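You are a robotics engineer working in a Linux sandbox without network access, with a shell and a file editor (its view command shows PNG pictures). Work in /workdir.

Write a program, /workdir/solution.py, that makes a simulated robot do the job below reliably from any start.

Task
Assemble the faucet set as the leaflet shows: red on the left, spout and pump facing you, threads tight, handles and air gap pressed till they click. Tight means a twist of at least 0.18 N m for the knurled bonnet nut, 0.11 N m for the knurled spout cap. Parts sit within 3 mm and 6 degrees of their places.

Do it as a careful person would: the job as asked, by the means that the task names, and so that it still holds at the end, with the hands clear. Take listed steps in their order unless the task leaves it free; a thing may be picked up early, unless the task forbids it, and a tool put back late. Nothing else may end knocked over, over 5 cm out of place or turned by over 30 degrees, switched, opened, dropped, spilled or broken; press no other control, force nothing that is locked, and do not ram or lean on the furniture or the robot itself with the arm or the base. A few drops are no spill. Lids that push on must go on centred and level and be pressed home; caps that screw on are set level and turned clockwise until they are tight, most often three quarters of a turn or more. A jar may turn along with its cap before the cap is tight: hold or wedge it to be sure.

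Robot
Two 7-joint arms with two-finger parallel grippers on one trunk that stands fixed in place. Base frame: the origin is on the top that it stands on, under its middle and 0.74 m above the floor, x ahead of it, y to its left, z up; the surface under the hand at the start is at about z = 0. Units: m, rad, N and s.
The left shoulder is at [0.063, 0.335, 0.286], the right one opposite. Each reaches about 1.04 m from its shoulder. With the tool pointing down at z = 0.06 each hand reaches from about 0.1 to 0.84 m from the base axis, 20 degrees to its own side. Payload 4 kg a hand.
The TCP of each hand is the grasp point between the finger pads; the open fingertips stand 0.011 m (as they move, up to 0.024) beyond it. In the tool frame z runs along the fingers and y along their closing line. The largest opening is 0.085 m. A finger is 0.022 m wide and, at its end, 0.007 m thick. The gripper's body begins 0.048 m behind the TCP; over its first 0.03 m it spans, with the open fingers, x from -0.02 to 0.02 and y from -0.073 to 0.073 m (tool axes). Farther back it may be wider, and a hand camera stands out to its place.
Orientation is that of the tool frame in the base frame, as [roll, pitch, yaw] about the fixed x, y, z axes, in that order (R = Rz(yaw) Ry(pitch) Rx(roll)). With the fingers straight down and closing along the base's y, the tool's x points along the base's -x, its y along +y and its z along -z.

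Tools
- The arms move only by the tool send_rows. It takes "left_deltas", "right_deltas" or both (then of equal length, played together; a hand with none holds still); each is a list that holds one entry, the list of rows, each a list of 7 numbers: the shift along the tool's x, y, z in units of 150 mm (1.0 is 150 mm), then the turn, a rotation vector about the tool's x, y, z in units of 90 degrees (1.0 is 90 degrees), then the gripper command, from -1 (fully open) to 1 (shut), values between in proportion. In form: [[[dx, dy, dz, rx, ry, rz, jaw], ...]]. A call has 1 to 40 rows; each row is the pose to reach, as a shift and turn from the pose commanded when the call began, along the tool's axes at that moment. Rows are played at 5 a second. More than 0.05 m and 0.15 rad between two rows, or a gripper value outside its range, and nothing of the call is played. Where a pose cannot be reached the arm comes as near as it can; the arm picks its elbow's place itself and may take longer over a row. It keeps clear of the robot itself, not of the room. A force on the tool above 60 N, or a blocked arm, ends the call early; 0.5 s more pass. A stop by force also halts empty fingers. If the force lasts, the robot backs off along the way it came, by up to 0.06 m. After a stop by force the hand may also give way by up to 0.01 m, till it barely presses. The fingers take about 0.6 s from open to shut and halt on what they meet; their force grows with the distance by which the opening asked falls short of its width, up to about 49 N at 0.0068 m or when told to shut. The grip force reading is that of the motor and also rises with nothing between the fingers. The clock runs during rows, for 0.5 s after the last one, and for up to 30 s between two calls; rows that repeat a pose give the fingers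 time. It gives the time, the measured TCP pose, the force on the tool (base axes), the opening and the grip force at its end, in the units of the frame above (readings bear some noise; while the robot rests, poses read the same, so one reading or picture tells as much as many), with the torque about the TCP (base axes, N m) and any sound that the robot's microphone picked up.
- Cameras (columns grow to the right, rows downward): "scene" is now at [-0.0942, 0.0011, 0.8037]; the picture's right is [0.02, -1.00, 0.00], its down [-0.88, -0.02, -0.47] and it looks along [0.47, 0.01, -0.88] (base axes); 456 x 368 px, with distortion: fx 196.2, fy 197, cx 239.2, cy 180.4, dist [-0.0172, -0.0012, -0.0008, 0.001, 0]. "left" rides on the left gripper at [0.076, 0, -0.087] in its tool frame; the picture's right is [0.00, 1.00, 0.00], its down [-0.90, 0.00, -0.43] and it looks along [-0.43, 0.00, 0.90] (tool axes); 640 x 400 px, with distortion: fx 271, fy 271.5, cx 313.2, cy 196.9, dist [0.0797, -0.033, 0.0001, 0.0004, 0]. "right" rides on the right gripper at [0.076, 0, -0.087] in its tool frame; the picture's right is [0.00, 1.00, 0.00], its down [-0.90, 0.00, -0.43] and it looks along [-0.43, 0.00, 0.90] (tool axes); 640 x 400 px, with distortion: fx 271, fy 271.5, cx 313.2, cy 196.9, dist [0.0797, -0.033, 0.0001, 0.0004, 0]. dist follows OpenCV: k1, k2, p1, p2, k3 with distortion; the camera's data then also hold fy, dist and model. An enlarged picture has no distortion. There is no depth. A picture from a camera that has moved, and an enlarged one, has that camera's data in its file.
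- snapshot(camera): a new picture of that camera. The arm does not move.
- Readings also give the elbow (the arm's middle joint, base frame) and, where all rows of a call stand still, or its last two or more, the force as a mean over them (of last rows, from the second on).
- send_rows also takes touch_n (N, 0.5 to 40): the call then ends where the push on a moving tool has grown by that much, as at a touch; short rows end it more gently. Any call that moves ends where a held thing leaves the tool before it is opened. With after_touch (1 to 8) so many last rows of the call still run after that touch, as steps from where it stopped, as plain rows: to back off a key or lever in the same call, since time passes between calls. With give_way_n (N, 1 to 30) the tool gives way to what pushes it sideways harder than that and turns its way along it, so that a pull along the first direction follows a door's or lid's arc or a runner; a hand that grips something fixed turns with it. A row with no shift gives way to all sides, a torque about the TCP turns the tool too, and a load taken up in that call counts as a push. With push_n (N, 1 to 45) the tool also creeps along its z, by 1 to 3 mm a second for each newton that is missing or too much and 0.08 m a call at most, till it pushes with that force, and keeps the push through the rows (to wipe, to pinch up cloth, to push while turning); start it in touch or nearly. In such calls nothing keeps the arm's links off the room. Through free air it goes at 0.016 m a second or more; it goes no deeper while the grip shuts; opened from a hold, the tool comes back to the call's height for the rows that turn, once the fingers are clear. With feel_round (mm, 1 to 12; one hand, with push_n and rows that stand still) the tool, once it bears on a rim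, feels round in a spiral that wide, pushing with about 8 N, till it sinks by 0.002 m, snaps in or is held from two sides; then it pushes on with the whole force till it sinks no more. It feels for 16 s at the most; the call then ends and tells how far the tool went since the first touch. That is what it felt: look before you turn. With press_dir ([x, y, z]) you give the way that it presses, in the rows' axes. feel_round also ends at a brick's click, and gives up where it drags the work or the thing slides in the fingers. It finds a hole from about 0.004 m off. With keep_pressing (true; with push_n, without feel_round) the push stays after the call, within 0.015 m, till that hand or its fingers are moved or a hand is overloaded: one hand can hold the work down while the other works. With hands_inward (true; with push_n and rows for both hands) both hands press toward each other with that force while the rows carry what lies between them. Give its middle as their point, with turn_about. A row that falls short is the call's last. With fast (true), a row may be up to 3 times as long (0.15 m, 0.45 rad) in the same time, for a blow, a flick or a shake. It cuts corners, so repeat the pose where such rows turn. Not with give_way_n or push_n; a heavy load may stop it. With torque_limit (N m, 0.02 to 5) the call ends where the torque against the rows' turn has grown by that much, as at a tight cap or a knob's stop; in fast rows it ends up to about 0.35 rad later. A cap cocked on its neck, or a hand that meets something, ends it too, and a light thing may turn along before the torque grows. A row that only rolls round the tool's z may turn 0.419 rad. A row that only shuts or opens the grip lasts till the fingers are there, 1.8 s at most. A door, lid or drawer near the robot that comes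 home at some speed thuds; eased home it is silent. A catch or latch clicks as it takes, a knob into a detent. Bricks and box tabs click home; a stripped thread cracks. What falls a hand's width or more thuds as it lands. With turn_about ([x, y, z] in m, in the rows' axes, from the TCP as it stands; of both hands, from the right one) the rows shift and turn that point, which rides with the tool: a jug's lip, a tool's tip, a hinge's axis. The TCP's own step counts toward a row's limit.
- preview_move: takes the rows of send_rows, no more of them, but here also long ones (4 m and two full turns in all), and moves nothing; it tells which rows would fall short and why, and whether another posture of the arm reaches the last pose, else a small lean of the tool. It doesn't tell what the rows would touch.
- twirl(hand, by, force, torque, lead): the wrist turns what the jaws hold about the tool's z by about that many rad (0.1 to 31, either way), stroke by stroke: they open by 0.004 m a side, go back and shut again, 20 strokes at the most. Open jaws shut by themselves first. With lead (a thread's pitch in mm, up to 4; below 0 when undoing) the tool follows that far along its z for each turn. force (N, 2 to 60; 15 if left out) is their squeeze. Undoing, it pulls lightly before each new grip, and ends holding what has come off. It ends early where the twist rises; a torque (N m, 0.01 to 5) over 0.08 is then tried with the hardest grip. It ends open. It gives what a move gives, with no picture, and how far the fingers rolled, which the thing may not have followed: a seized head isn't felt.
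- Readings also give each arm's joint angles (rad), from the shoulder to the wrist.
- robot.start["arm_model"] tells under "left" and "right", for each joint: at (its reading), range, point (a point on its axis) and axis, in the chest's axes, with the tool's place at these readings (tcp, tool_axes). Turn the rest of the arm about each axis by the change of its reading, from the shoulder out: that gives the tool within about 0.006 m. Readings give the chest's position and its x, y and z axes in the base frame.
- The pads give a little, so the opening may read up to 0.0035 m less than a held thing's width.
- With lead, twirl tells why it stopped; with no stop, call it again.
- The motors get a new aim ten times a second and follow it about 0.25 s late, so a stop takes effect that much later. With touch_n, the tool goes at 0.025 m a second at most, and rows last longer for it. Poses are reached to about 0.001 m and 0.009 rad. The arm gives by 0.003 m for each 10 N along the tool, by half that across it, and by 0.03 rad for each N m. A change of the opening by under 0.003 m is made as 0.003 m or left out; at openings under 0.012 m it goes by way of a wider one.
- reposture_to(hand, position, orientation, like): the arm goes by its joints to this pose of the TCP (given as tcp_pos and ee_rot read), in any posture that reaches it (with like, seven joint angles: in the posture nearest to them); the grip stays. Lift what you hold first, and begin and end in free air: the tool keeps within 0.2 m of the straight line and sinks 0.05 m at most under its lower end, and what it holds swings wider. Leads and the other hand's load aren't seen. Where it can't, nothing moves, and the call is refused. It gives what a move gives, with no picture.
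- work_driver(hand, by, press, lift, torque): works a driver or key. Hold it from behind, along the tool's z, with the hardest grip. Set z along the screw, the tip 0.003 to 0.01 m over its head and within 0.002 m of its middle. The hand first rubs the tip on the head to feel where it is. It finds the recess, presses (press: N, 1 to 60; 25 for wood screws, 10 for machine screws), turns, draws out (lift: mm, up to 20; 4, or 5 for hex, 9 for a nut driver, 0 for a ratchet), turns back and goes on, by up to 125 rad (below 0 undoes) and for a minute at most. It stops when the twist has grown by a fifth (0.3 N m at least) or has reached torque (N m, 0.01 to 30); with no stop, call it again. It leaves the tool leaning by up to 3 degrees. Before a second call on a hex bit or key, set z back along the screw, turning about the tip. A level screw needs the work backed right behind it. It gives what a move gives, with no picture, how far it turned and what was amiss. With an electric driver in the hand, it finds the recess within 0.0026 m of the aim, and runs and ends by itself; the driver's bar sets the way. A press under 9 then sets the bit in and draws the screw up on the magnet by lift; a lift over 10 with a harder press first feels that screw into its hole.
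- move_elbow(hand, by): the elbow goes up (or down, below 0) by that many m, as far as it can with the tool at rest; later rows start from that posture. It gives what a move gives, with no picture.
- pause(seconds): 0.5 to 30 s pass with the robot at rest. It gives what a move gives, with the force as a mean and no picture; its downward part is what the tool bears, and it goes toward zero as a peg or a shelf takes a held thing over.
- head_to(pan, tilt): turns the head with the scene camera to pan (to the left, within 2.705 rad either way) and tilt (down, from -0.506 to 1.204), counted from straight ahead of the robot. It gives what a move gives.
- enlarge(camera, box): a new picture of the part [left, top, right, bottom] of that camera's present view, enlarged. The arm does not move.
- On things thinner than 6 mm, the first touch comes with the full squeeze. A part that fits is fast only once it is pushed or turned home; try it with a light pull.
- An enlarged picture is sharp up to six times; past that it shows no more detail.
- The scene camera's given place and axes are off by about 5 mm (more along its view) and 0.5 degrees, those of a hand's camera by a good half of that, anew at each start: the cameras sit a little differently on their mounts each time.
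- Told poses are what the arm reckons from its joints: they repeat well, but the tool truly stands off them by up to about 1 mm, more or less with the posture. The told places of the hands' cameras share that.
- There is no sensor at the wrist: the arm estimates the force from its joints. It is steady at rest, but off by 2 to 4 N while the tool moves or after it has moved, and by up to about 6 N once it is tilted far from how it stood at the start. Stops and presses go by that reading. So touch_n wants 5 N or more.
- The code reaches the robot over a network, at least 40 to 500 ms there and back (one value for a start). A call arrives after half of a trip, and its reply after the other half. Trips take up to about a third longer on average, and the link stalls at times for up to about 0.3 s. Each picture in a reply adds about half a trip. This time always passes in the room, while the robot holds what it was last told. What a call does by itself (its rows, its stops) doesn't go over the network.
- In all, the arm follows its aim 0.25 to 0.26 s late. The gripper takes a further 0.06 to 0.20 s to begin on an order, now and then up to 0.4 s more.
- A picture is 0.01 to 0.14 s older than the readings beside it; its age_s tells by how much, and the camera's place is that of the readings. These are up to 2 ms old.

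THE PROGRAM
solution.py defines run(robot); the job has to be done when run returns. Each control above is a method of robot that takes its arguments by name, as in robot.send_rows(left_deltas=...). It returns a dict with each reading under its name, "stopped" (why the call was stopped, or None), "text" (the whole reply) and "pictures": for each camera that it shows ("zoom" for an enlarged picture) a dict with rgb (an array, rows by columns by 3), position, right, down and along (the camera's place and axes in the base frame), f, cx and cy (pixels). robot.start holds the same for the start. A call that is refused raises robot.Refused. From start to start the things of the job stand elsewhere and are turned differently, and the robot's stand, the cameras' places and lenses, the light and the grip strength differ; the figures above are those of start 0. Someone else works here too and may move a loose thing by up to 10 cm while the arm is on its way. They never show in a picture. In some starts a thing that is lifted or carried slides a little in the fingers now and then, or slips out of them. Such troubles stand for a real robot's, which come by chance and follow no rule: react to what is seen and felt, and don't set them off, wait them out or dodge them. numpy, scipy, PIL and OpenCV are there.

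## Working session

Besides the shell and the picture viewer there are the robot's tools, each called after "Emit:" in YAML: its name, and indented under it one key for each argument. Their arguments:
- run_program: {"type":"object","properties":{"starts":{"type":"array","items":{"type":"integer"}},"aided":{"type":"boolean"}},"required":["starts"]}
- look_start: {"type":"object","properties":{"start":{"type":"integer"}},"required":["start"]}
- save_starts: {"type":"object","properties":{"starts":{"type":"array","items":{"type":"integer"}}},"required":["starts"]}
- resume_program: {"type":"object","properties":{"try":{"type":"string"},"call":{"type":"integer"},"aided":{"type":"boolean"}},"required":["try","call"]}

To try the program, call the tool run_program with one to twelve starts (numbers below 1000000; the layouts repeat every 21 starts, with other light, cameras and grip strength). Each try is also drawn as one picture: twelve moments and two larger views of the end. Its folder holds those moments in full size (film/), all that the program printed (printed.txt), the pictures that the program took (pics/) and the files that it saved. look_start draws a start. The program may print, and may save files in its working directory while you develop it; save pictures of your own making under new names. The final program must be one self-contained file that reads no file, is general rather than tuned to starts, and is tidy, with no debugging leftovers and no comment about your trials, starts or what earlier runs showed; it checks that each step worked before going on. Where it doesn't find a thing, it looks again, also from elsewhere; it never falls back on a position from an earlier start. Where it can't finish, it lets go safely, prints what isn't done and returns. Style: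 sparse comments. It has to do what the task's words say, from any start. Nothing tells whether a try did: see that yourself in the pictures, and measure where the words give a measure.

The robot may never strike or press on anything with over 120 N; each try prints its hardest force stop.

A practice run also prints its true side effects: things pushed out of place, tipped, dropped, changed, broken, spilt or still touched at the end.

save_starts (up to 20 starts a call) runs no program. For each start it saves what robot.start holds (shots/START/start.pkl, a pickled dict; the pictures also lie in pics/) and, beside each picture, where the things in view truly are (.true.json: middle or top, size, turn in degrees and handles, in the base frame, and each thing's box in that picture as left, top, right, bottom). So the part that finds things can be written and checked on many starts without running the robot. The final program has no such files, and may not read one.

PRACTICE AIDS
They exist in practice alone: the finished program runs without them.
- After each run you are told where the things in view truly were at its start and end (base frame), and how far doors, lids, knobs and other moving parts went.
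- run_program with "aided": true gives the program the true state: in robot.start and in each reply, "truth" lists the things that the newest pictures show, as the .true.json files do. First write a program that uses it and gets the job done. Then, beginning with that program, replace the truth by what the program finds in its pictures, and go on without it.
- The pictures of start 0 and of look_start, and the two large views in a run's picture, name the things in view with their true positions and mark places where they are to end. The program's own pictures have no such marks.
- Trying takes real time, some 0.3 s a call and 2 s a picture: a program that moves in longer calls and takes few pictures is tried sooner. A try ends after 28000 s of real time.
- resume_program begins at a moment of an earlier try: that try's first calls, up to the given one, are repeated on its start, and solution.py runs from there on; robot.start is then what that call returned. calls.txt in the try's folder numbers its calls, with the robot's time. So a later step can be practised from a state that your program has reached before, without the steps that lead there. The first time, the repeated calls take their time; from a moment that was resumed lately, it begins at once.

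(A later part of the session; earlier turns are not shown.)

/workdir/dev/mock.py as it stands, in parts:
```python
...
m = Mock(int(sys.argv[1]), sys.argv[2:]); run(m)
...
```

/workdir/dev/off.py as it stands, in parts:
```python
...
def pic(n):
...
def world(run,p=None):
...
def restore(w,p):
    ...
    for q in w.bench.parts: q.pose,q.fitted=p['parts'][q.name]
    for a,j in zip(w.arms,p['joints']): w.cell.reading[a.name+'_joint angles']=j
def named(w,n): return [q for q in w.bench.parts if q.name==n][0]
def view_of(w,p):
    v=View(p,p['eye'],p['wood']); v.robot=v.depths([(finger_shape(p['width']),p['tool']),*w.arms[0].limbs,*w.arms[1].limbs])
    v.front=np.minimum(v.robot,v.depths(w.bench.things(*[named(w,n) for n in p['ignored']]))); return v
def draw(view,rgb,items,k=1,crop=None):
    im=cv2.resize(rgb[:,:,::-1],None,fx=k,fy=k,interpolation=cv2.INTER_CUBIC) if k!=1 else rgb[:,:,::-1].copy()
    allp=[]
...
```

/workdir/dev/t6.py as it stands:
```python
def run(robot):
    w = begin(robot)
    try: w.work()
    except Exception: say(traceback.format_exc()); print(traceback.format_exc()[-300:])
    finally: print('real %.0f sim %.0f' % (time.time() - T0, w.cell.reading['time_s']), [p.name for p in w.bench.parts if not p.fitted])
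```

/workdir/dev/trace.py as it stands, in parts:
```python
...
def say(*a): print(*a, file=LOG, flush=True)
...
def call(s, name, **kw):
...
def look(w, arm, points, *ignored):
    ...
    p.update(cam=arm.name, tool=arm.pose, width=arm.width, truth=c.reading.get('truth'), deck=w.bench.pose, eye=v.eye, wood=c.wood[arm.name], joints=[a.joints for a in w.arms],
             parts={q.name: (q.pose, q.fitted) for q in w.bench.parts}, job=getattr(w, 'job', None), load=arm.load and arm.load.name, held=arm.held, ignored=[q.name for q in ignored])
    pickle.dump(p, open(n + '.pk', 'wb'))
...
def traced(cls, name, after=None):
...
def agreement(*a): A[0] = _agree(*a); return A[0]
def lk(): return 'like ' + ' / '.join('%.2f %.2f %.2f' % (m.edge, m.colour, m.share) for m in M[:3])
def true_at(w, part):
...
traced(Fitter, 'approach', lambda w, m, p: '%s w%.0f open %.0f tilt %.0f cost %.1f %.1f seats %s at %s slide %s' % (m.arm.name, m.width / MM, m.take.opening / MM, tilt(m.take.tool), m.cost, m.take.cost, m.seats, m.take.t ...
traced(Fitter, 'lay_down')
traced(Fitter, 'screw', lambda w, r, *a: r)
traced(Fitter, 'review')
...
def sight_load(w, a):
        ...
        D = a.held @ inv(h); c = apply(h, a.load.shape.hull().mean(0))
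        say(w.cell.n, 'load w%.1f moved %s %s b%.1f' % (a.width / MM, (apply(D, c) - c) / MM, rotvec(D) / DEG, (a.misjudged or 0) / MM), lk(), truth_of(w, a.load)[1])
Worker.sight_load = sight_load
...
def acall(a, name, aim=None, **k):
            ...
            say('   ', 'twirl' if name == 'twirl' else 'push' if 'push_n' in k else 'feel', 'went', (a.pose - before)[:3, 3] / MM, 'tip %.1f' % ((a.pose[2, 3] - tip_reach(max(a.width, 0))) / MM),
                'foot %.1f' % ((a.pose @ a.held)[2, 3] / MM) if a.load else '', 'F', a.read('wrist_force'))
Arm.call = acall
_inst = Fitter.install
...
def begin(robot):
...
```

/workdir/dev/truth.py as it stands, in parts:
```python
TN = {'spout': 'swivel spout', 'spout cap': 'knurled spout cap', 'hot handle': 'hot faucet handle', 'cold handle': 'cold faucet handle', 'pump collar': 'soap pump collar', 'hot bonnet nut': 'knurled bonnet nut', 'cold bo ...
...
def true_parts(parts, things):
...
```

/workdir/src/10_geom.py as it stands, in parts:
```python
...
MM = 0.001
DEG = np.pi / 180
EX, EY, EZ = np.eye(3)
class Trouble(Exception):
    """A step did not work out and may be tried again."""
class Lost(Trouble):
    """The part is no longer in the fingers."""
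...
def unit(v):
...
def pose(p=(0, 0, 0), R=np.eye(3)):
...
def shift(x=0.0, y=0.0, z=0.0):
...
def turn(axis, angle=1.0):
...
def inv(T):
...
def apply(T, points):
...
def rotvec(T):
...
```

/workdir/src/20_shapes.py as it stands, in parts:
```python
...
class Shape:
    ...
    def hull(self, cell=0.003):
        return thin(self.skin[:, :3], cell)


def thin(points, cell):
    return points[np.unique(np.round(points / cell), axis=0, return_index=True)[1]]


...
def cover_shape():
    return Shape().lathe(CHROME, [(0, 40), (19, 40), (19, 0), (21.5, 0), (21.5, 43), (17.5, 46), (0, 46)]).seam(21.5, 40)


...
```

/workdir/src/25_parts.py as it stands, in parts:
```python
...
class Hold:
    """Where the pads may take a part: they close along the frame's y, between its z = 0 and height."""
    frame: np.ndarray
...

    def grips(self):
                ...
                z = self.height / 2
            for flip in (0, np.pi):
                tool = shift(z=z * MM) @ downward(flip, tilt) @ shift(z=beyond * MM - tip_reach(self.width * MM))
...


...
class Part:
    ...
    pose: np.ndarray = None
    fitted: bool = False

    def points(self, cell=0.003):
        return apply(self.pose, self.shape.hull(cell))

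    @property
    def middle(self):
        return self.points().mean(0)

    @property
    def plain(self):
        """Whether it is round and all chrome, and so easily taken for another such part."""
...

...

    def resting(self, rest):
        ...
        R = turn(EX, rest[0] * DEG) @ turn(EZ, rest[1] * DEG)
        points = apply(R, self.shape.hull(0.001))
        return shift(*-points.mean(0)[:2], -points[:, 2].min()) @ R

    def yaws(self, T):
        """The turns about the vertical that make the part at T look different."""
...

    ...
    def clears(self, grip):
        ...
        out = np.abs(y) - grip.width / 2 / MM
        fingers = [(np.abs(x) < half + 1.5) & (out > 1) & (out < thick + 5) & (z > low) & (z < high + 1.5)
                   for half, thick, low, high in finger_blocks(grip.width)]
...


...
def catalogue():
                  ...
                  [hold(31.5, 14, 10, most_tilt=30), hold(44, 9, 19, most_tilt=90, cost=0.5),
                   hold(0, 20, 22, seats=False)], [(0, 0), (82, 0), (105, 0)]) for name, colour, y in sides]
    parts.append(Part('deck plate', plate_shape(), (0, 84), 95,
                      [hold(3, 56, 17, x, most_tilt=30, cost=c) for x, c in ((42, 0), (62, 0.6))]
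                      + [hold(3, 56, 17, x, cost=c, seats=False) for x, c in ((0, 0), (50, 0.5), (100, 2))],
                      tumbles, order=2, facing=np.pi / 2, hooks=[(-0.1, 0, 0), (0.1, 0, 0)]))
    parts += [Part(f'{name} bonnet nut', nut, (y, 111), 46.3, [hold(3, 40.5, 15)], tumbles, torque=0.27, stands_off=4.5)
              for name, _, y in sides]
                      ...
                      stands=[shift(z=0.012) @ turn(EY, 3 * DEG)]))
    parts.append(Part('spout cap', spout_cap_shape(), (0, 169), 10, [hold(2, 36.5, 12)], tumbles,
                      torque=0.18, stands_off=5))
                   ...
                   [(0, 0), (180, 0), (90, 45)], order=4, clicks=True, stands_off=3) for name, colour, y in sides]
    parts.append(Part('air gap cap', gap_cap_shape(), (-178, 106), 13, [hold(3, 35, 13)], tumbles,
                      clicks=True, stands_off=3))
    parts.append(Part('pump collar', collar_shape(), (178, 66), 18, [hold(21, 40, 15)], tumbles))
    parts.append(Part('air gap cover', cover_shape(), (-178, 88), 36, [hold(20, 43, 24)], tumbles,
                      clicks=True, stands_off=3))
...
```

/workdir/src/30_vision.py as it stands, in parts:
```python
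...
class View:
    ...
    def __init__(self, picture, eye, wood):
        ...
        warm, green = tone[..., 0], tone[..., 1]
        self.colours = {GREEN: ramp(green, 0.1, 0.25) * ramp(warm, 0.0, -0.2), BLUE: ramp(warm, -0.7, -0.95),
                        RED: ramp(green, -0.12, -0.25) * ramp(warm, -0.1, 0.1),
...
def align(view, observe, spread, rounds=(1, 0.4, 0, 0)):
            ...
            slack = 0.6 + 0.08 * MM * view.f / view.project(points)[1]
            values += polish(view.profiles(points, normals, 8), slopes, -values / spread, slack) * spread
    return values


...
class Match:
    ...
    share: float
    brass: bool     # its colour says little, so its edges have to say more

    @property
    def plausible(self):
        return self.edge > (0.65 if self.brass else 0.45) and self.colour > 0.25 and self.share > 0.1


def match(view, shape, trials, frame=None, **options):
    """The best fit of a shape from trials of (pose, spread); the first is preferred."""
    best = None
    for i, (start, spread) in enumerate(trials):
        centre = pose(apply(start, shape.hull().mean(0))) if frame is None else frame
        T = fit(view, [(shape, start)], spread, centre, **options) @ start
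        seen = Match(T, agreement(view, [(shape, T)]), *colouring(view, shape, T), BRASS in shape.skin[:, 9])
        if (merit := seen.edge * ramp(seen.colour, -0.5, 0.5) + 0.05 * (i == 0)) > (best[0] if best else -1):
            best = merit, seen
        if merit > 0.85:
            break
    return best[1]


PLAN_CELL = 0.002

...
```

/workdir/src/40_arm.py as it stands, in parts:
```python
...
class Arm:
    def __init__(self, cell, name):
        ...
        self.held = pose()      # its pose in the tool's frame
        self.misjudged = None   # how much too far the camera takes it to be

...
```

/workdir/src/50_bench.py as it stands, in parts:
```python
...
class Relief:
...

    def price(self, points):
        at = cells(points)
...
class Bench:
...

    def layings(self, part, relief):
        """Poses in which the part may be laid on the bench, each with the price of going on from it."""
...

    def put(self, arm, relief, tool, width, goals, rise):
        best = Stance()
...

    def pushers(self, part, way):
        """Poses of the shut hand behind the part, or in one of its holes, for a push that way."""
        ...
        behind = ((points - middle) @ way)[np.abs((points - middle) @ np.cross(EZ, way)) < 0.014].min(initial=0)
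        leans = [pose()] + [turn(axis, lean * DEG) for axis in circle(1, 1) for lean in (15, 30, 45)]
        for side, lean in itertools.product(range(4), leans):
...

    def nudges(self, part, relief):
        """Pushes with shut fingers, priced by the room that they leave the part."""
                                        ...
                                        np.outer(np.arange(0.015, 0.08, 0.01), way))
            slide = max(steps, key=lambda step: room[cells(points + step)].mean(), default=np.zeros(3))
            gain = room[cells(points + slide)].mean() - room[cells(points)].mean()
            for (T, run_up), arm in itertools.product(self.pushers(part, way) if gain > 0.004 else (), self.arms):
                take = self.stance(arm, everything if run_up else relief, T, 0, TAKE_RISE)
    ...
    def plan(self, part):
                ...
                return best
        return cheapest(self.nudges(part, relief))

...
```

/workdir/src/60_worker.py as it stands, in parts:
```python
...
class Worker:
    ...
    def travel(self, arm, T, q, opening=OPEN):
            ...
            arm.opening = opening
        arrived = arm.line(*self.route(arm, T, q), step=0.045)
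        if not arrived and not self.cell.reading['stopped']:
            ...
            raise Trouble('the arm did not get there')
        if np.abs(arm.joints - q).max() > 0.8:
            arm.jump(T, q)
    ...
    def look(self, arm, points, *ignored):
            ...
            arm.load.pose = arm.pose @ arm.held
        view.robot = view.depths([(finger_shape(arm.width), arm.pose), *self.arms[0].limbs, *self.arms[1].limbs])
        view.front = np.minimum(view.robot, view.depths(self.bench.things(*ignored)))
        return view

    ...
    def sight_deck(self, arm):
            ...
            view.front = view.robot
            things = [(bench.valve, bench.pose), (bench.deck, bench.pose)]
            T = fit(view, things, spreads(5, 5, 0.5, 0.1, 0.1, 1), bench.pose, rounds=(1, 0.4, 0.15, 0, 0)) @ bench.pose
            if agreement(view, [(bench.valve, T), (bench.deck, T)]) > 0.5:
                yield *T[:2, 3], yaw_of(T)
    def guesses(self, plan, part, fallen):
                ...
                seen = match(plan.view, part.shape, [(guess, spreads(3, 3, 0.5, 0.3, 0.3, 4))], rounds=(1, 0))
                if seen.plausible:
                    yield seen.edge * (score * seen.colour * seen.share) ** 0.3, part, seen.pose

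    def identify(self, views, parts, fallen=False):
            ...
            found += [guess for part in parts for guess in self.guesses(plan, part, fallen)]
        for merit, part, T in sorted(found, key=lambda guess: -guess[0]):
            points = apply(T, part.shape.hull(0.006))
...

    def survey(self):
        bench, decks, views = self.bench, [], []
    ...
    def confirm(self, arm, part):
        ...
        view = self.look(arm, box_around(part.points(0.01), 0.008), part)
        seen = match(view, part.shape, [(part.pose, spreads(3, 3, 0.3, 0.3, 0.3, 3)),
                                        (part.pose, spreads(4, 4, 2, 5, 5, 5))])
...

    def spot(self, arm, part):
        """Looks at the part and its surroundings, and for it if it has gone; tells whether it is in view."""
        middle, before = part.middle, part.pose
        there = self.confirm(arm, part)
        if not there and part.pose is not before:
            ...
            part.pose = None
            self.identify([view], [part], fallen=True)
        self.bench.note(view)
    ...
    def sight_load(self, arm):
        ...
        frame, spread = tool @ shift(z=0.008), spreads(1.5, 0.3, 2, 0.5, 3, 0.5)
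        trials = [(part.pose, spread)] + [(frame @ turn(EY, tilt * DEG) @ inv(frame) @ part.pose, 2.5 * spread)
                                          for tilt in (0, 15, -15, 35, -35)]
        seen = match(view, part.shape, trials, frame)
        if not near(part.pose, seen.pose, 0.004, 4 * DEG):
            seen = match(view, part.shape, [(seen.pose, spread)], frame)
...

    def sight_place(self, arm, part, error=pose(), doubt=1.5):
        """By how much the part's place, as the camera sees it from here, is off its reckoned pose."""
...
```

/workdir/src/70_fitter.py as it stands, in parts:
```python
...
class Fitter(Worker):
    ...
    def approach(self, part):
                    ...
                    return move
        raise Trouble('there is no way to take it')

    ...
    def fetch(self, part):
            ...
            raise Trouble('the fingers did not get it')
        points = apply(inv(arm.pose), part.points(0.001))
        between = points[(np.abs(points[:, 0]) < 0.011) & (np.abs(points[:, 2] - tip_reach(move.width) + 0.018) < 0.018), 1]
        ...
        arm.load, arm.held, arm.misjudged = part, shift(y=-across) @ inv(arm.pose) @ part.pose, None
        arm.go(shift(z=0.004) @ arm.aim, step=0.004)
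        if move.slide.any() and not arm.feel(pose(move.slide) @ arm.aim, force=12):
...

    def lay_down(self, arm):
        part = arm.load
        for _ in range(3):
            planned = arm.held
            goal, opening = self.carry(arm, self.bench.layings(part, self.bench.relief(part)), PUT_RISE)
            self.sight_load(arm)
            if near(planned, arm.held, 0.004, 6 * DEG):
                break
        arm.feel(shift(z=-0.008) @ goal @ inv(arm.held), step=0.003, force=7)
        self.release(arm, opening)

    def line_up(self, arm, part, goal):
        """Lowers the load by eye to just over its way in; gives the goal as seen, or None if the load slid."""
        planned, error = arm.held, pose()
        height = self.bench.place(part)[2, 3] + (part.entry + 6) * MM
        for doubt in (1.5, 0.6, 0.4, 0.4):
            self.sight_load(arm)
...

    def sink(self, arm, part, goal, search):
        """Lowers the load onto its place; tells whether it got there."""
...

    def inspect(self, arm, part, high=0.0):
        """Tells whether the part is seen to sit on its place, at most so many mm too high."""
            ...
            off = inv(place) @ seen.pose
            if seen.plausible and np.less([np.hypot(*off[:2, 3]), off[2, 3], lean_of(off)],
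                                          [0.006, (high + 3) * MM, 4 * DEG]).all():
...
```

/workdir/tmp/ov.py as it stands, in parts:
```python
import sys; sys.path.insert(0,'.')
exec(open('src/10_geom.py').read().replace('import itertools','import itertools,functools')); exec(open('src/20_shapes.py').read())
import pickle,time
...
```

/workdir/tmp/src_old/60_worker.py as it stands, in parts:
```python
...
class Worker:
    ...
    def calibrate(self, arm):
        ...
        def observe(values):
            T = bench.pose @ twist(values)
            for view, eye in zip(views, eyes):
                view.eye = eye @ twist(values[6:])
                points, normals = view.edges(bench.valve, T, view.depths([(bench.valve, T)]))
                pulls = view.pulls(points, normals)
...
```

View /workdir/tmp/a.png

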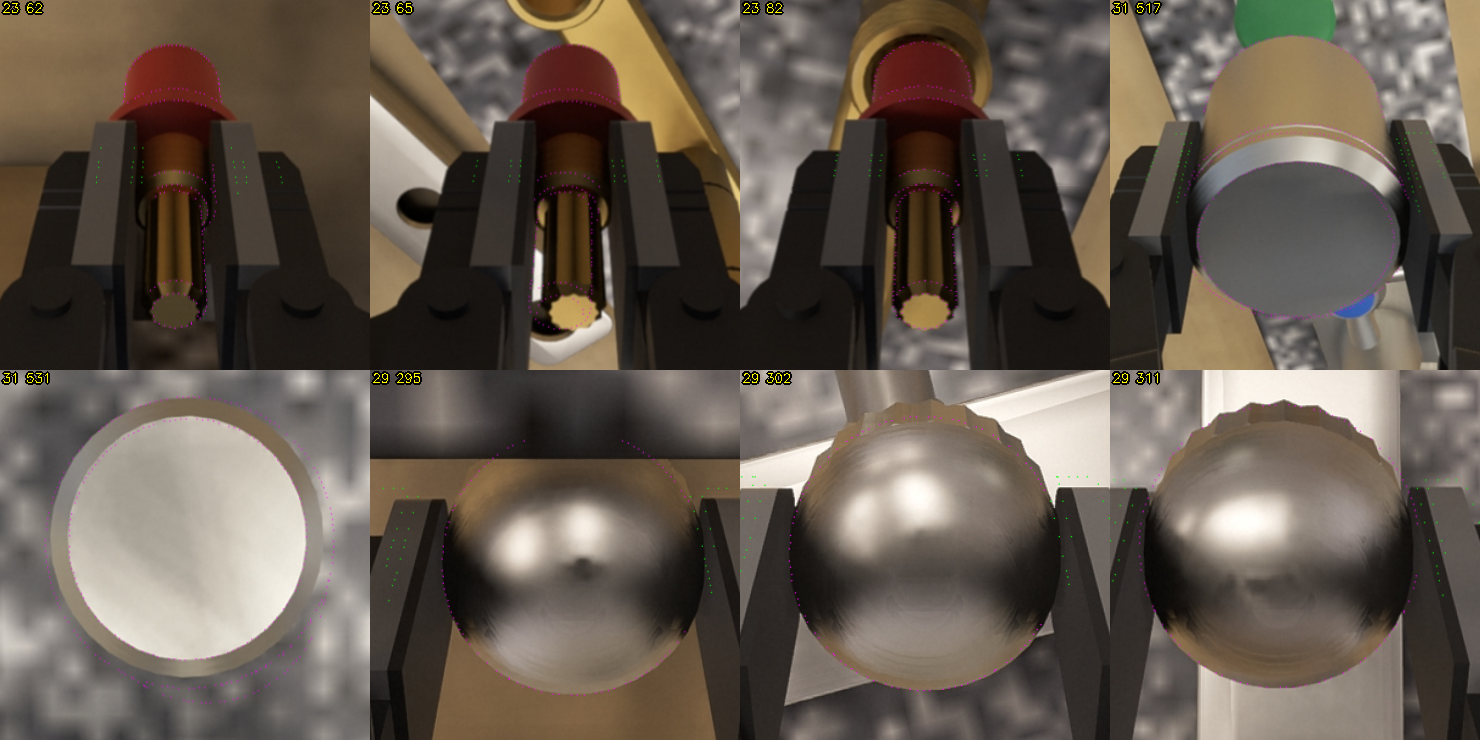

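```bash
cd /workdir; cat > tmp/c1.py <<'EOF'
exec(open('dev/off.py').read())
# tones (relative to bench) of slab, blue, chrome tops per start and camera, from survey views with true poses
for run in sorted(glob.glob('runs/01[13]_start*')):
    run=run[5:]; fs=sorted(glob.glob(f'runs/{run}/v*_survey.pk'))
    if not fs: continue
    w=world(run); s=int(run.split('start')[1])%21
    th=list({(t['name'],tuple(t['centre'])):t for cam in ('scene','left','right') for t in json.load(open(f'shots/{s}/pics/000_{cam}.true.json'))['things']}.values())
    w.bench.pose=true_parts(w.bench.parts,th); acc={}
    for f in fs:
        p=pic(f); v=View(p,p['eye'],p['wood']); tone=v.tones[...,1:]-p['wood']; b=(np.abs(tone)<(.15,.035)).all(2)
        if b.mean()>.15: tone-=np.median(tone[b],axis=0)
        front=v.depths(w.bench.things())
        for key,sh,T,fin in [('slab',w.bench.deck,w.bench.pose,GREY)]+[(k,named(w,n).shape,named(w,n).pose,c) for k,n,c in (('blue','cold cartridge',BLUE),('btn','cold handle',BLUE),('chr','deck plate',CHROME),('chr','spout',CHROME),('chr','air gap cover',CHROME))]:
            if T is None: continue
            P=apply(T,sh.skin[(sh.skin[:,9]==fin)&(sh.skin[:,5]>.5),:3]); at,z,ins=v.pixels(P); ok=ins&(z<front[at]+.003)
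            if ok.sum()>30: acc.setdefault(key,[]).append(tone[at][ok])
    out=[]
    for k,q in (('slab',(50,3)),('chr',(50,3)),('blue',(40,15)),('btn',(40,))):
        if k in acc:
            a=np.vstack(acc[k]); out.append(k+' '+' '.join('%.2f'%x for x in np.percentile(a[:,0],q))+' g%.2f'%np.median(a[a[:,0]<=np.percentile(a[:,0],q[0]),1]))
    print(run[9:],'wood %.2f'%p['wood'][0],' | '.join(out))
EOF
python3 tmp/c1.py 2>&1 | tail -14
cat > tmp/c2.py <<'EOF'
exec(open('dev/off.py').read())
vs=[]
for f in sorted(glob.glob('runs/013_*/v*.pk')):
    if not any(k in f for k in ('confirm','load')): continue
    q=pickle.load(open(f,'rb'))
    if q['job']=='air gap cover' and q['parts']['air gap cover'][0] is not None: vs.append(f)
vs=vs[::3]; V=[]
for f in vs:
    p=pic(f); w=world(f.split('/')[1],p); V.append((view_of(w,p),p['parts']['air gap cover'][0],'load' in f))
for r,zs,seam in [(17.5,43,40),(18.2,43,40),(18.7,43,40),(19.1,43,40),(18.7,42,40),(18.7,43.5,41),(18.7,43,39)]:
    sh=Shape().lathe(CHROME,[(0,40),(19,40),(19,0),(21.5,0),(21.5,zs),(r,46),(0,46)]).seam(21.5,seam); a=[[],[]]
    for v,T,load in V:
        sp=spreads(2,2,2,.5,.5,.3) if load else spreads(3,3,.3,.3,.3,1)
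        T2=fit(v,[(sh,T)],sp,pose(apply(T,(0,0,.023))))@T; a[load].append(agreement(v,[(sh,T2)],.1))
    print(r,zs,seam,'table %.3f hand %.3f'%(np.mean(a[0]),np.mean(a[1])),len(V))
EOF
python3 tmp/c2.py
```

```text
1 wood 0.45 slab -0.39 -0.43 g-0.08 | chr -0.35 -0.46 g-0.07 | blue -0.86 -1.03 g-0.18 | btn -1.26 g-0.16
16 wood 0.30 slab -0.38 -0.42 g-0.08 | chr -0.37 -0.58 g-0.07 | blue -1.06 -1.20 g-0.17 | btn -1.22 g-0.14
21 wood 0.33 slab -0.33 -0.38 g-0.07 | chr -0.21 -0.33 g-0.06 | blue -0.66 -0.83 g-0.14 | btn -0.48 g-0.07
23 wood 0.45 slab -0.38 -0.42 g-0.08 | chr -0.35 -0.44 g-0.05 | blue -0.83 -1.22 g-0.18 | btn -1.18 g-0.15
24 wood 0.55 slab -0.38 -0.43 g-0.08 | chr -0.34 -0.51 g-0.07 | blue -0.61 -0.98 g-0.18 | btn -0.79 g-0.16
27 wood 0.48 slab -0.36 -0.39 g-0.08 | chr -0.31 -0.45 g-0.06 | blue -0.85 -0.98 g-0.18 | btn -1.09 g-0.13
28 wood 0.39 slab -0.37 -0.41 g-0.08 | chr -0.35 -0.44 g-0.06 | blue -1.17 -1.27 g-0.16 | btn -1.30 g-0.13
29 wood 0.49 slab -0.38 -0.43 g-0.08 | chr -0.33 -0.43 g-0.05 | blue -0.74 -1.24 g-0.17 | btn -1.01 g-0.15
30 wood 0.36 slab -0.35 -0.38 g-0.07 | chr -0.29 -0.39 g-0.05 | blue -0.94 -1.11 g-0.16 | btn -0.98 g-0.11
31 wood 0.42 slab -0.38 -0.41 g-0.08 | chr -0.36 -0.44 g-0.06 | blue -0.89 -1.01 g-0.18 | btn -1.15 g-0.14
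35 wood 0.43 slab -0.35 -0.39 g-0.08 | chr -0.32 -0.46 g-0.08 | blue -0.81 -1.03 g-0.18 | btn -1.17 g-0.12
37 wood 0.44 slab -0.38 -0.45 g-0.08 | chr -0.29 -0.47 g-0.06 | blue -1.15 -1.33 g-0.18 | btn -1.26 g-0.15
38 wood 0.42 slab -0.38 -0.42 g-0.08 | chr -0.35 -0.44 g-0.06 | blue -1.11 -1.19 g-0.17 | btn -1.20 g-0.13
39 wood 0.39 slab -0.37 -0.41 g-0.08 | chr -0.30 -0.40 g-0.06 | blue -0.94 -1.05 g-0.17 | btn -1.24 g-0.12
17.5 43 40 table 0.599 hand 0.691 13
18.2 43 40 table 0.748 hand 0.855 13
18.7 43 40 table 0.768 hand 0.947 13
19.1 43 40 table 0.596 hand 0.774 13
18.7 42 40 table 0.737 hand 0.894 13
18.7 43.5 41 table 0.716 hand 0.807 13
18.7 43 39 table 0.775 hand 0.934 13
```

```bash
cd /workdir; cp -r src tmp/src_013; cat > tmp/e2.py <<'EOF'
exec(open('tmp/e1.py').read())
def between(f,a,b,new):
    s=open('src/'+f).read(); i=s.index(a); j=s.index(b,i); open('src/'+f,'w').write(s[:i]+new+s[j:])
open('tmp/e1.py','a').write('''
def between(f,a,b,new):
    s=open('src/'+f).read(); i=s.index(a); j=s.index(b,i); open('src/'+f,'w').write(s[:i]+new+s[j:])
''')
f='20_shapes.py'
sub(f,"(21.5, 43), (17.5, 46), (0, 46)]).seam(21.5, 40)","(21.5, 43), (18.6, 46), (0, 46)]).seam(21.5, 39.7)")
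sub(f,'''        return thin(self.skin[:, :3], cell)
''','''        return thin(self.skin[:, :3], cell)

    def standing(self, T, height=0.0):
        """The pose T, raised or lowered until the shape's lowest point is at the height."""
        return shift(z=height - apply(T, np.vstack([self.skin[:, :3], self.creases[:, :3]]))[:, 2].min()) @ T
''')
f='25_parts.py'
between(f,'''    """Where the pads may take''','''            for flip in''','''    """Where the pads may take a part: they close along the frame's y; the tips may pass z = 0 or height, not both."""
    frame: np.ndarray
    width: float
    height: float
    most_tilt: float = 180
    cost: float = 0.0
    seats: bool = True

    def grips(self):
        for tilt in np.arange(-self.most_tilt, self.most_tilt + 1, 15) * DEG:
            side, down = abs(np.sin(tilt)), abs(np.cos(tilt))
            beyond = 4 * side if down > 0.6 else min(8.0, self.width / 2 - 1)
            z = 11 * side + beyond * down if down > 0.6 or self.height >= 22 else self.height / 2
            z = z if np.cos(tilt) > -0.1 else self.height - z
''')
sub(f,'''they close along the frame's y; the tips may pass z = 0 or height, not both.''','''they close along the frame's y, with their tips between z = 0 and height.''')
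between(f,'''        points = apply(R, self.shape.hull(0.001))''','''    def yaws''','''        return self.shape.standing(pose(-apply(R, self.shape.hull(0.001).mean(0))) @ R)

    def settled(self, T, height=0.0):
        """The rest that the part comes to from T."""
        ups = [(turn(EX, tip * DEG) @ turn(EZ, spin * DEG) @ S)[2, :3] for tip, spin in self.rests for S in self.twins]
        up = T[:3, :3] @ max(ups, key=lambda up: up @ T[2, :3])
        tip = turn(unit(np.cross(up, EZ)), np.arccos(min(up[2], 1)))
        return self.shape.standing(about(apply(T, self.shape.hull().mean(0)), tip) @ T, height)

''')
sub(f,"hold(0, 20, 22, seats=False)], [(0, 0), (82, 0), (105, 0)])","hold(0, 20, 22, most_tilt=135, seats=False)], [(0, 0), (82, 0), (105, 0)])")
between(f,"                      + [hold(3, 56, 17, x, cost=c, seats","    parts += [Part(f'{name} bonnet","""                      + [hold(3, 56, 14, x, cost=c, seats=False) for x, c in ((0, 0), (50, 0.5), (100, 2))]
                      + [hold(3, 19, 14, 120.5, yaw=90, most_tilt=15, cost=5, seats=False)],
                      tumbles, order=2, facing=np.pi / 2, sinks=12, hooks=[(-0.1, 0, 0), (0.1, 0, 0)]))
""")
sub(f,"hold(3, 40.5, 15)","hold(3, 40.5, 12)")
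sub(f,"hold(2, 36.5, 12)","hold(2, 36.5, 14)")
sub(f,"hold(3, 35, 13)","hold(3, 35, 12)")
sub(f,"[hold(21, 40, 15)], tumbles))","[hold(21, 40, 12)], tumbles, sinks=6))")
sub(f,"hold(20, 43, 24)","hold(20, 43, 23)")
sub(f,"(np.abs(x) < half + 1.5) & (out > 1)","(np.abs(x) < half + 1) & (out > 1)")
f='30_vision.py'
sub(f,"ramp(warm, -0.7, -0.95)","ramp(warm, -0.46, -0.68)")
sub(f,'''-values / spread, slack) * spread
''','''-values / spread, slack) * spread
        values = np.clip(values, -3 * spread, 3 * spread)
''')
between(f,"    brass: bool","PLAN_CELL =",'''    brass: bool     # its colour says little, so its edges have to say more
    trial: int

    def plausible(self, edge=0.45):
        return self.edge > max(edge, 0.65 * self.brass) and self.colour > 0.25 and self.share > 0.15


def match(view, shape, trials, frame=None, favour=0.1, **options):
    """The best fit of a shape from trials of (pose, spread); the others have to beat the first by favour."""
    best = None
    for i, (start, spread) in enumerate(trials):
        centre = pose(apply(start, shape.hull().mean(0))) if frame is None else frame
        T = fit(view, [(shape, start)], spread, centre, **options) @ start
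        seen = Match(T, agreement(view, [(shape, T)]), *colouring(view, shape, T), BRASS in shape.skin[:, 9], i)
        if (merit := seen.edge * ramp(seen.colour, -0.5, 0.5) + favour * (i == 0)) > (best[0] if best else -1):
            best = merit, seen
        if merit > (0.88 if i else 0.97):
            break
    return best[1]


''')
f='40_arm.py'
sub(f,"        self.misjudged = None   # how much too far the camera takes it to be","        self.shown = None       # that pose as the camera last showed it")
sub(f,'''    @property
    def limbs''','''    @property
    def force(self):
        return self.read('wrist_force')

    @property
    def limbs''')
f='50_bench.py'
sub(f,'''    def price(self, points):''','''    def touching(self, points):
        return (self.layers[0][cells(points)] > points[..., 2]).sum()

    def price(self, points):''')
between(f,"    def layings(","    def put(",'''    def layings(self, part, relief, held=None):
        """Poses in which the part may be let go on the bench, each with the price of going on from it."""
        found, merit = [], self.room(relief, 0)
        ways = [(6 * lean_of(T), T) for T in map(part.resting, part.rests)]
        if held is not None:
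            ways.append((30, part.shape.standing(downward() @ held)))
            ways = [(price + 800 * rise, shift(z=rise) @ T) for price, T in ways for rise in (0, 0.004, 0.012, 0.03)]
        for _ in range(4):
            spot = self.grid[np.unravel_index(merit.argmax(), CELLS)].astype(float)
            merit[np.linalg.norm(self.grid - spot, axis=2) < 0.15] = -1
            for (more, T), yaw in itertools.product(ways, np.arange(0, 2 * np.pi, np.pi / 4)):
                goal = pose(spot) @ turn(EZ, yaw) @ T
                price = relief.price(apply(goal, part.shape.hull(0.008)) + EZ * 0.003)
                twins = part.twins[::1 if part.order else 2] if 0.3 < lean_of(T) < 2.8 else [pose()]
                found += [(price + more, goal @ S) for S in twins if price < 1]
        return found

''')
between(f,"    def pushers(","        leans = [",'''    def pushers(self, part, way, aside):
        """Poses of the shut hand behind the part, or in one of its holes, for a push that way."""
        points, middle = part.points(0.004), part.middle * [1, 1, 0] + aside * np.cross(EZ, way)
        ahead = ((points - middle) @ way)[np.abs((points - middle) @ np.cross(EZ, way)) < (0.008 if aside else 0.014)]
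        if not len(ahead):
            return
        behind = ahead.min()
''')
between(f,"    def nudges(","            slide = max(",'''    def nudges(self, part, relief, aside):
        """Pushes with shut fingers, so far aside of its middle, priced by the room that they leave the part."""
        everything, room, points = self.relief(), self.room(relief, 0.03), part.points(0.004) + EZ * 0.002
        for way in circle(1, 0.39):
            steps = itertools.takewhile(lambda step: relief.touching(points + step) <= relief.touching(points),
                                        np.outer(np.arange(0.015, 0.08, 0.01), way))
''')
sub(f,"self.pushers(part, way) if gain","self.pushers(part, way, aside) if gain")
sub(f,"        return cheapest(self.nudges(part, relief))",'''        pushes = (cheapest(self.nudges(part, relief, aside * MM)) for aside in (0, 12, -12, 24, -24))
        return next((move for move in pushes if move.cost < np.inf), Move())''')
f='60_worker.py'
between(f,"        arrived = arm.line(*self.route","        if np.abs(arm.joints - q)",'''        for _ in range(2):
            if arrived := arm.line(*self.route(arm, T, q), step=0.045) or self.cell.reading['stopped']:
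                break
        if not arrived:
            arm.line(at_height(arm.aim, max(arm.aim[2, 3], 0.38)))
            arrived = arm.jump(at_height(T, max(T[2, 3], 0.38)), q) and arm.line(T)
        if not arrived or self.cell.reading['stopped']:
            raise Trouble('the arm did not get there')
''')
between(f,"        view.robot = view.depths([(finger","        return view",'''        view.robot = view.depths([(finger_shape(arm.width), arm.pose), (limb_shape(600), pose()),
                                  *self.arms[0].limbs, *self.arms[1].limbs])
        things, k = view.depths(self.bench.things(*ignored)), 2 * int(0.003 * view.f / view.project(points)[1].mean()) + 1
        view.front = np.min([view.robot, things, cv2.erode(things, np.ones((k, k), np.uint8)) + 0.01], axis=0)
''')
between(f,"            things = [(bench.valve, bench.pose), (bench.deck, bench.pose)]\n            T =","            if agreement(view, [(bench.valve, T), (bench.deck, T)]) > 0.5",'''            T = bench.pose
            for far, angle in ((5, 2.5), (2, 1), (0.7, 0.3)):
                T = fit(view, [(bench.valve, T), (bench.deck, T)], spreads(far, far, 0.3, 0.05, 0.05, angle), T) @ T
''')
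sub(f,"if seen.plausible:\n                    yield seen.edge * (score * seen.colour * seen.share) ** 0.3, part, seen.pose",
"""doubted = any(np.linalg.norm(seen.pose[:3, 3] - place) < 0.02 for place in part.refuted)
                if seen.plausible(0.42):
                    yield seen.edge * (score * seen.colour * seen.share) ** 0.3 - 0.2 * doubted, part, seen.pose, plan.view""")
between(f,"        for merit, part, T in sorted(found","    def survey",'''        for merit, part, T, view in sorted(found, key=lambda guess: -guess[0]):
            if part.pose is None and merit > 0.36:
                points, others = apply(T, part.shape.hull(0.006)), [p for p in self.bench.parts if p.pose is not None]
                covered = view.depths([(p.shape, p.pose) for p in others if not p.fitted])[view.pixels(points)[0]] < 8
                if covered.mean() < 0.6 and all((cKDTree(p.points(0.006)).query(points)[0] < 0.008).mean() < 0.25
                                                for p in others):
                    self.bench.locate(part, T)

''')
between(f,"        seen = match(view, part.shape, [(part.pose, spreads(3, 3, 0.3","    def spot",'''        flat = part.settled(part.pose)
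        trials = [(flat, spreads(3, 3, 0.3, 0.3, 0.3, 3))] * int(near(flat, part.pose, 0.008, 10 * DEG))
        seen = match(view, part.shape, trials + [(part.pose, spreads(3, 3, 0.3, 0.3, 0.3, 3)),
                                                 (part.pose, spreads(4, 4, 2, 5, 5, 5))])
        for twin in [p for p in self.bench.parts if p.plain and part.plain and p is not part and not p.fitted]:
            other = match(view, twin.shape, [(at_height(seen.pose, 0), spreads(5, 5, 0.5, 0.3, 0.3, 3))])
            if other.plausible(max(seen.edge + 0.1, 0.6)):
                self.bench.locate(twin, other.pose)
                return False
        if seen.plausible(0.55):
            self.bench.locate(part, seen.pose)
        return seen.plausible(0.55)

''')
between(f,"        middle, before = part.middle, part.pose\n        there","            self.identify([view], [part], fallen",'''        middle, there = part.middle, self.confirm(arm, part)
        view = self.look(arm, box_around(part.points(0.02), (0.11, 0.11, 0)), part)
        if not there:
            part.refute()
''')
between(f,"        trials = [(part.pose, spread)] + [(frame","    def sight_place",'''        fresh = arm.shown is None
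        before = arm.held if fresh else arm.shown
        trials = [(tool @ before, spreads(1.5, 0.5, 1.5, 0.4, 1, 0.7) if fresh else spread / 30), (tool @ before, spread)]
        trials += [(frame @ turn(EY, tilt * DEG) @ inv(frame) @ tool @ before, 2.5 * spread) for tilt in (0, 15, -15, 35, -35)]
        seen = match(view, part.shape, trials, frame, 0.08)
        changed = fresh or seen.trial > 0
        if seen.trial > 1:
            seen = match(view, part.shape, [(seen.pose, spread)], frame)
        if seen.edge < 0.4 or seen.colour < 0.1:
            raise Trouble('it cannot be made out in the fingers')
        if changed:
            # The camera judges distance poorly, so a change along its line of sight counts for less.
            arm.shown, grasp = inv(tool) @ seen.pose, EZ * 0.008
            ray, moved = unit(grasp - arm.camera[:3, 3]), (apply(arm.shown @ inv(before), grasp) - grasp) / MM
            doubt = np.diag([1.5, 0.3, 0.5] if fresh else [2, 1, 2]) + np.outer(*[np.cross(ray, np.cross(moved, ray))] * 2)
            noise = 0.04 * np.eye(3) + (3 if fresh else 1) * np.outer(ray, ray)
            unheeded = noise @ np.linalg.solve(doubt + noise, moved) * MM
            arm.held = pose((arm.held - before)[:3, 3] - unheeded) @ arm.shown
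        part.pose = tool @ arm.held

''')
sub('25_parts.py','''    fitted: bool = False
''','''    fitted: bool = False
    refuted: list = dataclasses.field(default_factory=list)  # places where it was wrongly thought to be

    def refute(self):
        if self.pose is not None:
            self.refuted.append(self.pose[:3, 3])
        self.pose = None
''')
f='70_fitter.py'
sub(f,"        raise Trouble('there is no way to take it')","        part.refute()\n        raise Trouble('there is no way to take it')")
between(f,"        points = apply(inv(arm.pose), part.points(0.001))","        arm.go(shift(z=0.004)",'''        across = (inv(arm.pose) @ move.take.tool)[1, 3]
        arm.load, arm.held, arm.shown = part, shift(y=-across) @ inv(arm.pose) @ part.pose, None
''')
between(f,"    def lay_down","    def line_up",'''    def lay_down(self, arm):
        part = arm.load
        for _ in range(3):
            planned = arm.held
            goal, opening = self.carry(arm, self.bench.layings(part, self.bench.relief(part), planned), PUT_RISE)
            try:
                self.sight_load(arm)
            except Trouble:
                break
            if near(planned, arm.held, 0.004, 6 * DEG):
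                break
        arm.feel(part.shape.standing(goal, -0.008) @ inv(arm.held), step=0.003, force=7)
        self.release(arm, opening)
        part.pose = part.settled(part.pose)

''')
between(f,"    def sink(","    def inspect",'''    def peck(self, arm):
        """Sets the load down lightly round about what stops it, until it finds its way in."""
        stop = arm.pose
        for i in range(1, 28):
            aside = pose(turn(EZ, 2.4 * i)[:3, 0] * 0.00062 * np.sqrt(i + 2)) @ stop
            arm.play([at_height(arm.aim, stop[2, 3] + 0.002)] + [shift(z=up * MM) @ aside for up in (2, 2, 0, -2.4, -2.4)])
            if arm.pose[2, 3] < stop[2, 3] - 0.0009:
                return True
        return False

    def sink(self, arm, part, goal):
        """Lowers the load onto its place, giving way to what guides it; tells whether it got there."""
        home, tool = self.bench.place(part)[2, 3], goal @ inv(arm.held)
        let_fall = goal[2, 3] > home + 0.003
        slack = max(min((part.entry - part.stands_off) / 2, 6), part.sinks) * MM

        def excess():
            return (arm.pose @ arm.held)[2, 3] - max(goal[2, 3] + 0.003, home + part.stands_off * MM + slack)

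        start, calm, bottom = arm.pose, arm.force, tool[2, 3] - (0 if let_fall else 0.003)
        arm.aim, goals = start, [at_height(tool, start[2, 3] - 0.004)]
        for _ in range(6):
            if arm.feel(*goals, at_height(tool, bottom), step=0.0025, force=6) and let_fall:
                break
            before, goals = excess(), []
            arm.push(9)
            side = (arm.force - calm) * [1, 1, 0]
            if excess() <= 0:
                break
            if np.linalg.norm(side) > 3.5:
                arm.line(pose(side * 0.00015 + EZ * 0.001) @ arm.aim)
            elif excess() > before - 0.002 and not self.peck(arm):
                break
            tool = arm.aim
        self.sight_load(arm)
        if excess() > 0:
            arm.line(at_height(arm.aim, start[2, 3] + 0.01), step=0.008)
            self.sight_load(arm)
            return False
        return True

    def seat(self, arm, part):
        bench, blocked = self.bench, 0
        for _ in range(5):
            goal, opening = self.carry(arm, bench.seatings(part, bench.relief(part)), part.entry * MM + PUT_RISE)
            goal = self.line_up(arm, part, goal)
            if goal is None:
                continue
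            if self.sink(arm, part, goal):
                self.release(arm, opening)
                part.pose = self.bench.seated(part, part.stands_off * MM)
                return self.check(arm, part, part.stands_off)
            blocked += 1
            if blocked == 2:
                break
        raise Trouble('it does not go on')

''')
sub(f,"seen = match(view, part.shape, trials, frame)\n            off","seen = match(view, part.shape, trials, frame, 0.12)\n            off")
sub(f,"if seen.plausible and np.less","if seen.plausible() and np.less")
sub(f,"        if seen.plausible:\n            part.pose = seen.pose","        if seen.plausible():\n            part.pose = seen.pose")
EOF
python3 tmp/e2.py && ./build.sh && grep -n "plausible\b[^(]" src/*.py; grep -n "misjudged\|plausible" dev/*.py | cut -c1-80
```

```text
dev/mock.py:74:Worker.find_mount = lambda w, a: None; Match.plausible = property
dev/trace.py:76:        say(w.cell.n, 'load w%.1f moved %s %s b%.1f' % (a.width 
```

```bash
cd /workdir; python3 - <<'EOF'
s=open('dev/trace.py').read()
s=s.replace("""b%.1f' % (a.width / MM, (apply(D, c) - c) / MM, rotvec(D) / DEG, (a.misjudged or 0) / MM)""","""' % (a.width / MM, (apply(D, c) - c) / MM, rotvec(D) / DEG)""")
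s=s.replace("'%.2f %.2f %.2f' % (m.edge, m.colour, m.share)","'%.2f %.2f %.2f #%d' % (m.edge, m.colour, m.share, m.trial)")
s=s.replace("held=arm.held,","held=arm.held, shown=arm.shown, clutter=np.packbits([w.bench.bare, w.bench.cluttered]) if why in ('spot', 'seek') else None,")
s=s.replace("'F', a.read('wrist_force'))\nArm.call","'F', a.read('wrist_force'), a.read('wrist_torque') * 100)\nArm.call")
s=s.replace("traced(Fitter, 'lay_down')","traced(Fitter, 'lay_down')\ntraced(Fitter, 'peck', lambda w, r, a: r)")
s+='''
_persist = Fitter.persist
def persist(w, name, step, *a):
    def guarded(*a):
        try: return step(*a)
        except Trouble: raise
        except Exception: say(traceback.format_exc()); print('BUG', traceback.format_exc()[-200:]); raise Trouble('bug')
    return _persist(w, name, guarded, *a)
Fitter.persist = persist
'''
open('dev/trace.py','w').write(s)
s=open('dev/off.py').read()
s=s.replace("    for a,j in zip(w.arms,p['joints'])","    if p.get('clutter') is not None: w.bench.bare,w.bench.cluttered=np.unpackbits(p['clutter']).reshape(2,*CELLS)>0\n    for a,j in zip(w.arms,p['joints'])")
i=s.index('def view_of'); j=s.index('def draw')
s=s[:i]+'''def view_of(w,p):
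    v=View(p,p['eye'],p['wood']); v.robot=v.depths([(finger_shape(p['width']),p['tool']),(limb_shape(600),pose()),*w.arms[0].limbs,*w.arms[1].limbs])
    t=v.depths(w.bench.things(*[named(w,n) for n in p['ignored']])); k=2*int(.003*v.f/max(v.eye[2,3]-.05,.12))+1
    v.front=np.min([v.robot,t,cv2.erode(t,np.ones((k,k),np.uint8))+.01],axis=0); return v
'''+s[j:]
open('dev/off.py','w').write(s)
EOF
cat > dev/drop.py <<'EOF'
# practice only: lets go of parts in mid-carry, to try the recovery
RNG = [None]; LEFT = {}; DROP = 0.75
_acall2 = Arm.call
def acall2(a, name, aim=None, **k):
    key = a.name + '_deltas'
    if RNG[0] is None: RNG[0] = np.random.default_rng(int(abs(a.cell.robot.start['left_tcp_pos'][0] * 1e4 + a.cell.robot.start['right_tcp_pos'][1] * 1e6)) + SALT)
    if a.load and name == 'send_rows' and set(k) == {key}:
        n = LEFT.setdefault(a.load.name, int(RNG[0].integers(3, 46)) if RNG[0].random() < DROP else 10 ** 6)
        rows = k[key][0]
        if n < len(rows):
            LEFT[a.load.name] = 10 ** 6; jaw = float(max(1 - 2 * (a.width + 0.014) / OPEN, -1))
            rows = (rows + rows[-1:] * 2)[:min(n + 3, 40)]; rows = rows[:n] + [r[:6] + [jaw] for r in rows[n:]]
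            part, a.load = a.load, None
            _acall2(a, name, None, **{key: [rows]}); a.jaws(0); a.load = part
            say('DROP', a.cell.n, part.name, 'from', apply(inv(W[0].bench.pose), (a.pose @ a.held)[:3, 3]) / MM)
            raise Lost('it slipped out of the fingers')
        LEFT[a.load.name] = n - len(rows)
    return _acall2(a, name, aim, **k)
Arm.call = acall2
W = [None]; _seek = Worker.seek
def landed(w, part):
    l = [t for t in w.cell.call('snapshot', camera='scene').get('truth') or [] if t['name'] == TN.get(part.name, part.name)]
    return [((np.array(t['centre']) - w.F) / MM, t['tilt']) for t in l]
class Skip(BaseException): pass
def seek(w, part, *a):
    try: _seek(w, part, *a)
    except Trouble: say('UNSEEN', w.cell.n, part.name, landed(w, part)); raise Skip()
Worker.seek = seek
def run(robot):
    w = W[0] = begin(robot); bad = []
    try:
        w.persist('start', w.clear_hands); w.persist('survey', w.survey)
        for part in w.bench.parts:
            try: w.persist(part.name, w.install, part)
            except (Trouble, Skip):
                bad.append(part.name); say('GAVEUP', w.cell.n, part.name, landed(w, part))
                with contextlib.suppress(Trouble, Skip): w.let_go()
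                if part.pose is not None: part.fitted = True
                if len(bad) == 3: break
        else: w.persist('last look', w.review)
        w.persist('end', w.clear_hands)
    except (Exception, Skip): say(traceback.format_exc()); print(traceback.format_exc()[-200:])
    finally: print('real %.0f sim %.0f' % (time.time() - T0, w.cell.reading['time_s']), bad)
SALT = 0
EOF
sed -n 60,100p dev/mock.py
```

```text
        L = s.start['pictures'][camera]; H, W = L['rgb'].shape[:2]; k = W / (box[2] - box[0]) * 1.0
        eye = s.eye if camera == 'scene' else s.A[camera].pose @ s.A[camera].camera
        pic = dict(rgb=np.full((H, W, 3), (170, 140, 95), np.uint8), position=eye[:3, 3], right=eye[:3, 0], down=eye[:3, 1], along=eye[:3, 2], f=L['f'] * k, cx=(L['cx'] - box[0]) * k, cy=(L['cy'] - box[1]) * k)
        v = View(pic, eye, np.zeros(2)); things = s.b.things() + [(finger_shape(a.width), a.pose) for a in s.A.values()]
        im = pic['rgb'].astype(float); Z = np.full((H, W), 9.)
        for sh, T in things:
            P = apply(T, sh.skin[:, :3]); N = sh.skin[:, 3:6] @ T[:3, :3].T; (y, x), z, ins = v.pixels(P); ins &= (N * (P - eye[:3, 3])).sum(1) < 0
            if not ins.any(): continue
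            col = RGB[sh.skin[:, 9].astype(int)] * (.72 + N @ (.14, .1, .3))[:, None]; r = int(.42 * sh.step * MM * v.f / np.median(z[ins]) + .55)
            o = np.flatnonzero(ins); o = o[np.argsort(-z[o])]
            for dy, dx in itertools.product(range(-r, r + 1), repeat=2):
                yy, xx = np.clip(y[o] + dy, 0, H - 1), np.clip(x[o] + dx, 0, W - 1); m = z[o] < Z[yy, xx]; Z[yy[m], xx[m]] = z[o][m]; im[yy[m], xx[m]] = col[o][m]
        pic['rgb'] = np.clip(im, 0, 255).astype(np.uint8)
        return s.out(pictures={'zoom': pic})
Worker.find_mount = lambda w, a: None; Match.plausible = property(lambda m: m.edge > .45 and m.colour > .25 and m.share > .1)
m = Mock(int(sys.argv[1]), sys.argv[2:]); run(m)
print('true off', [(p.name, np.round(gap(p.pose, m.b.place(p))[0] / MM)) for p in m.b.parts if gap(p.pose, m.b.place(p))[0] > .001])
```

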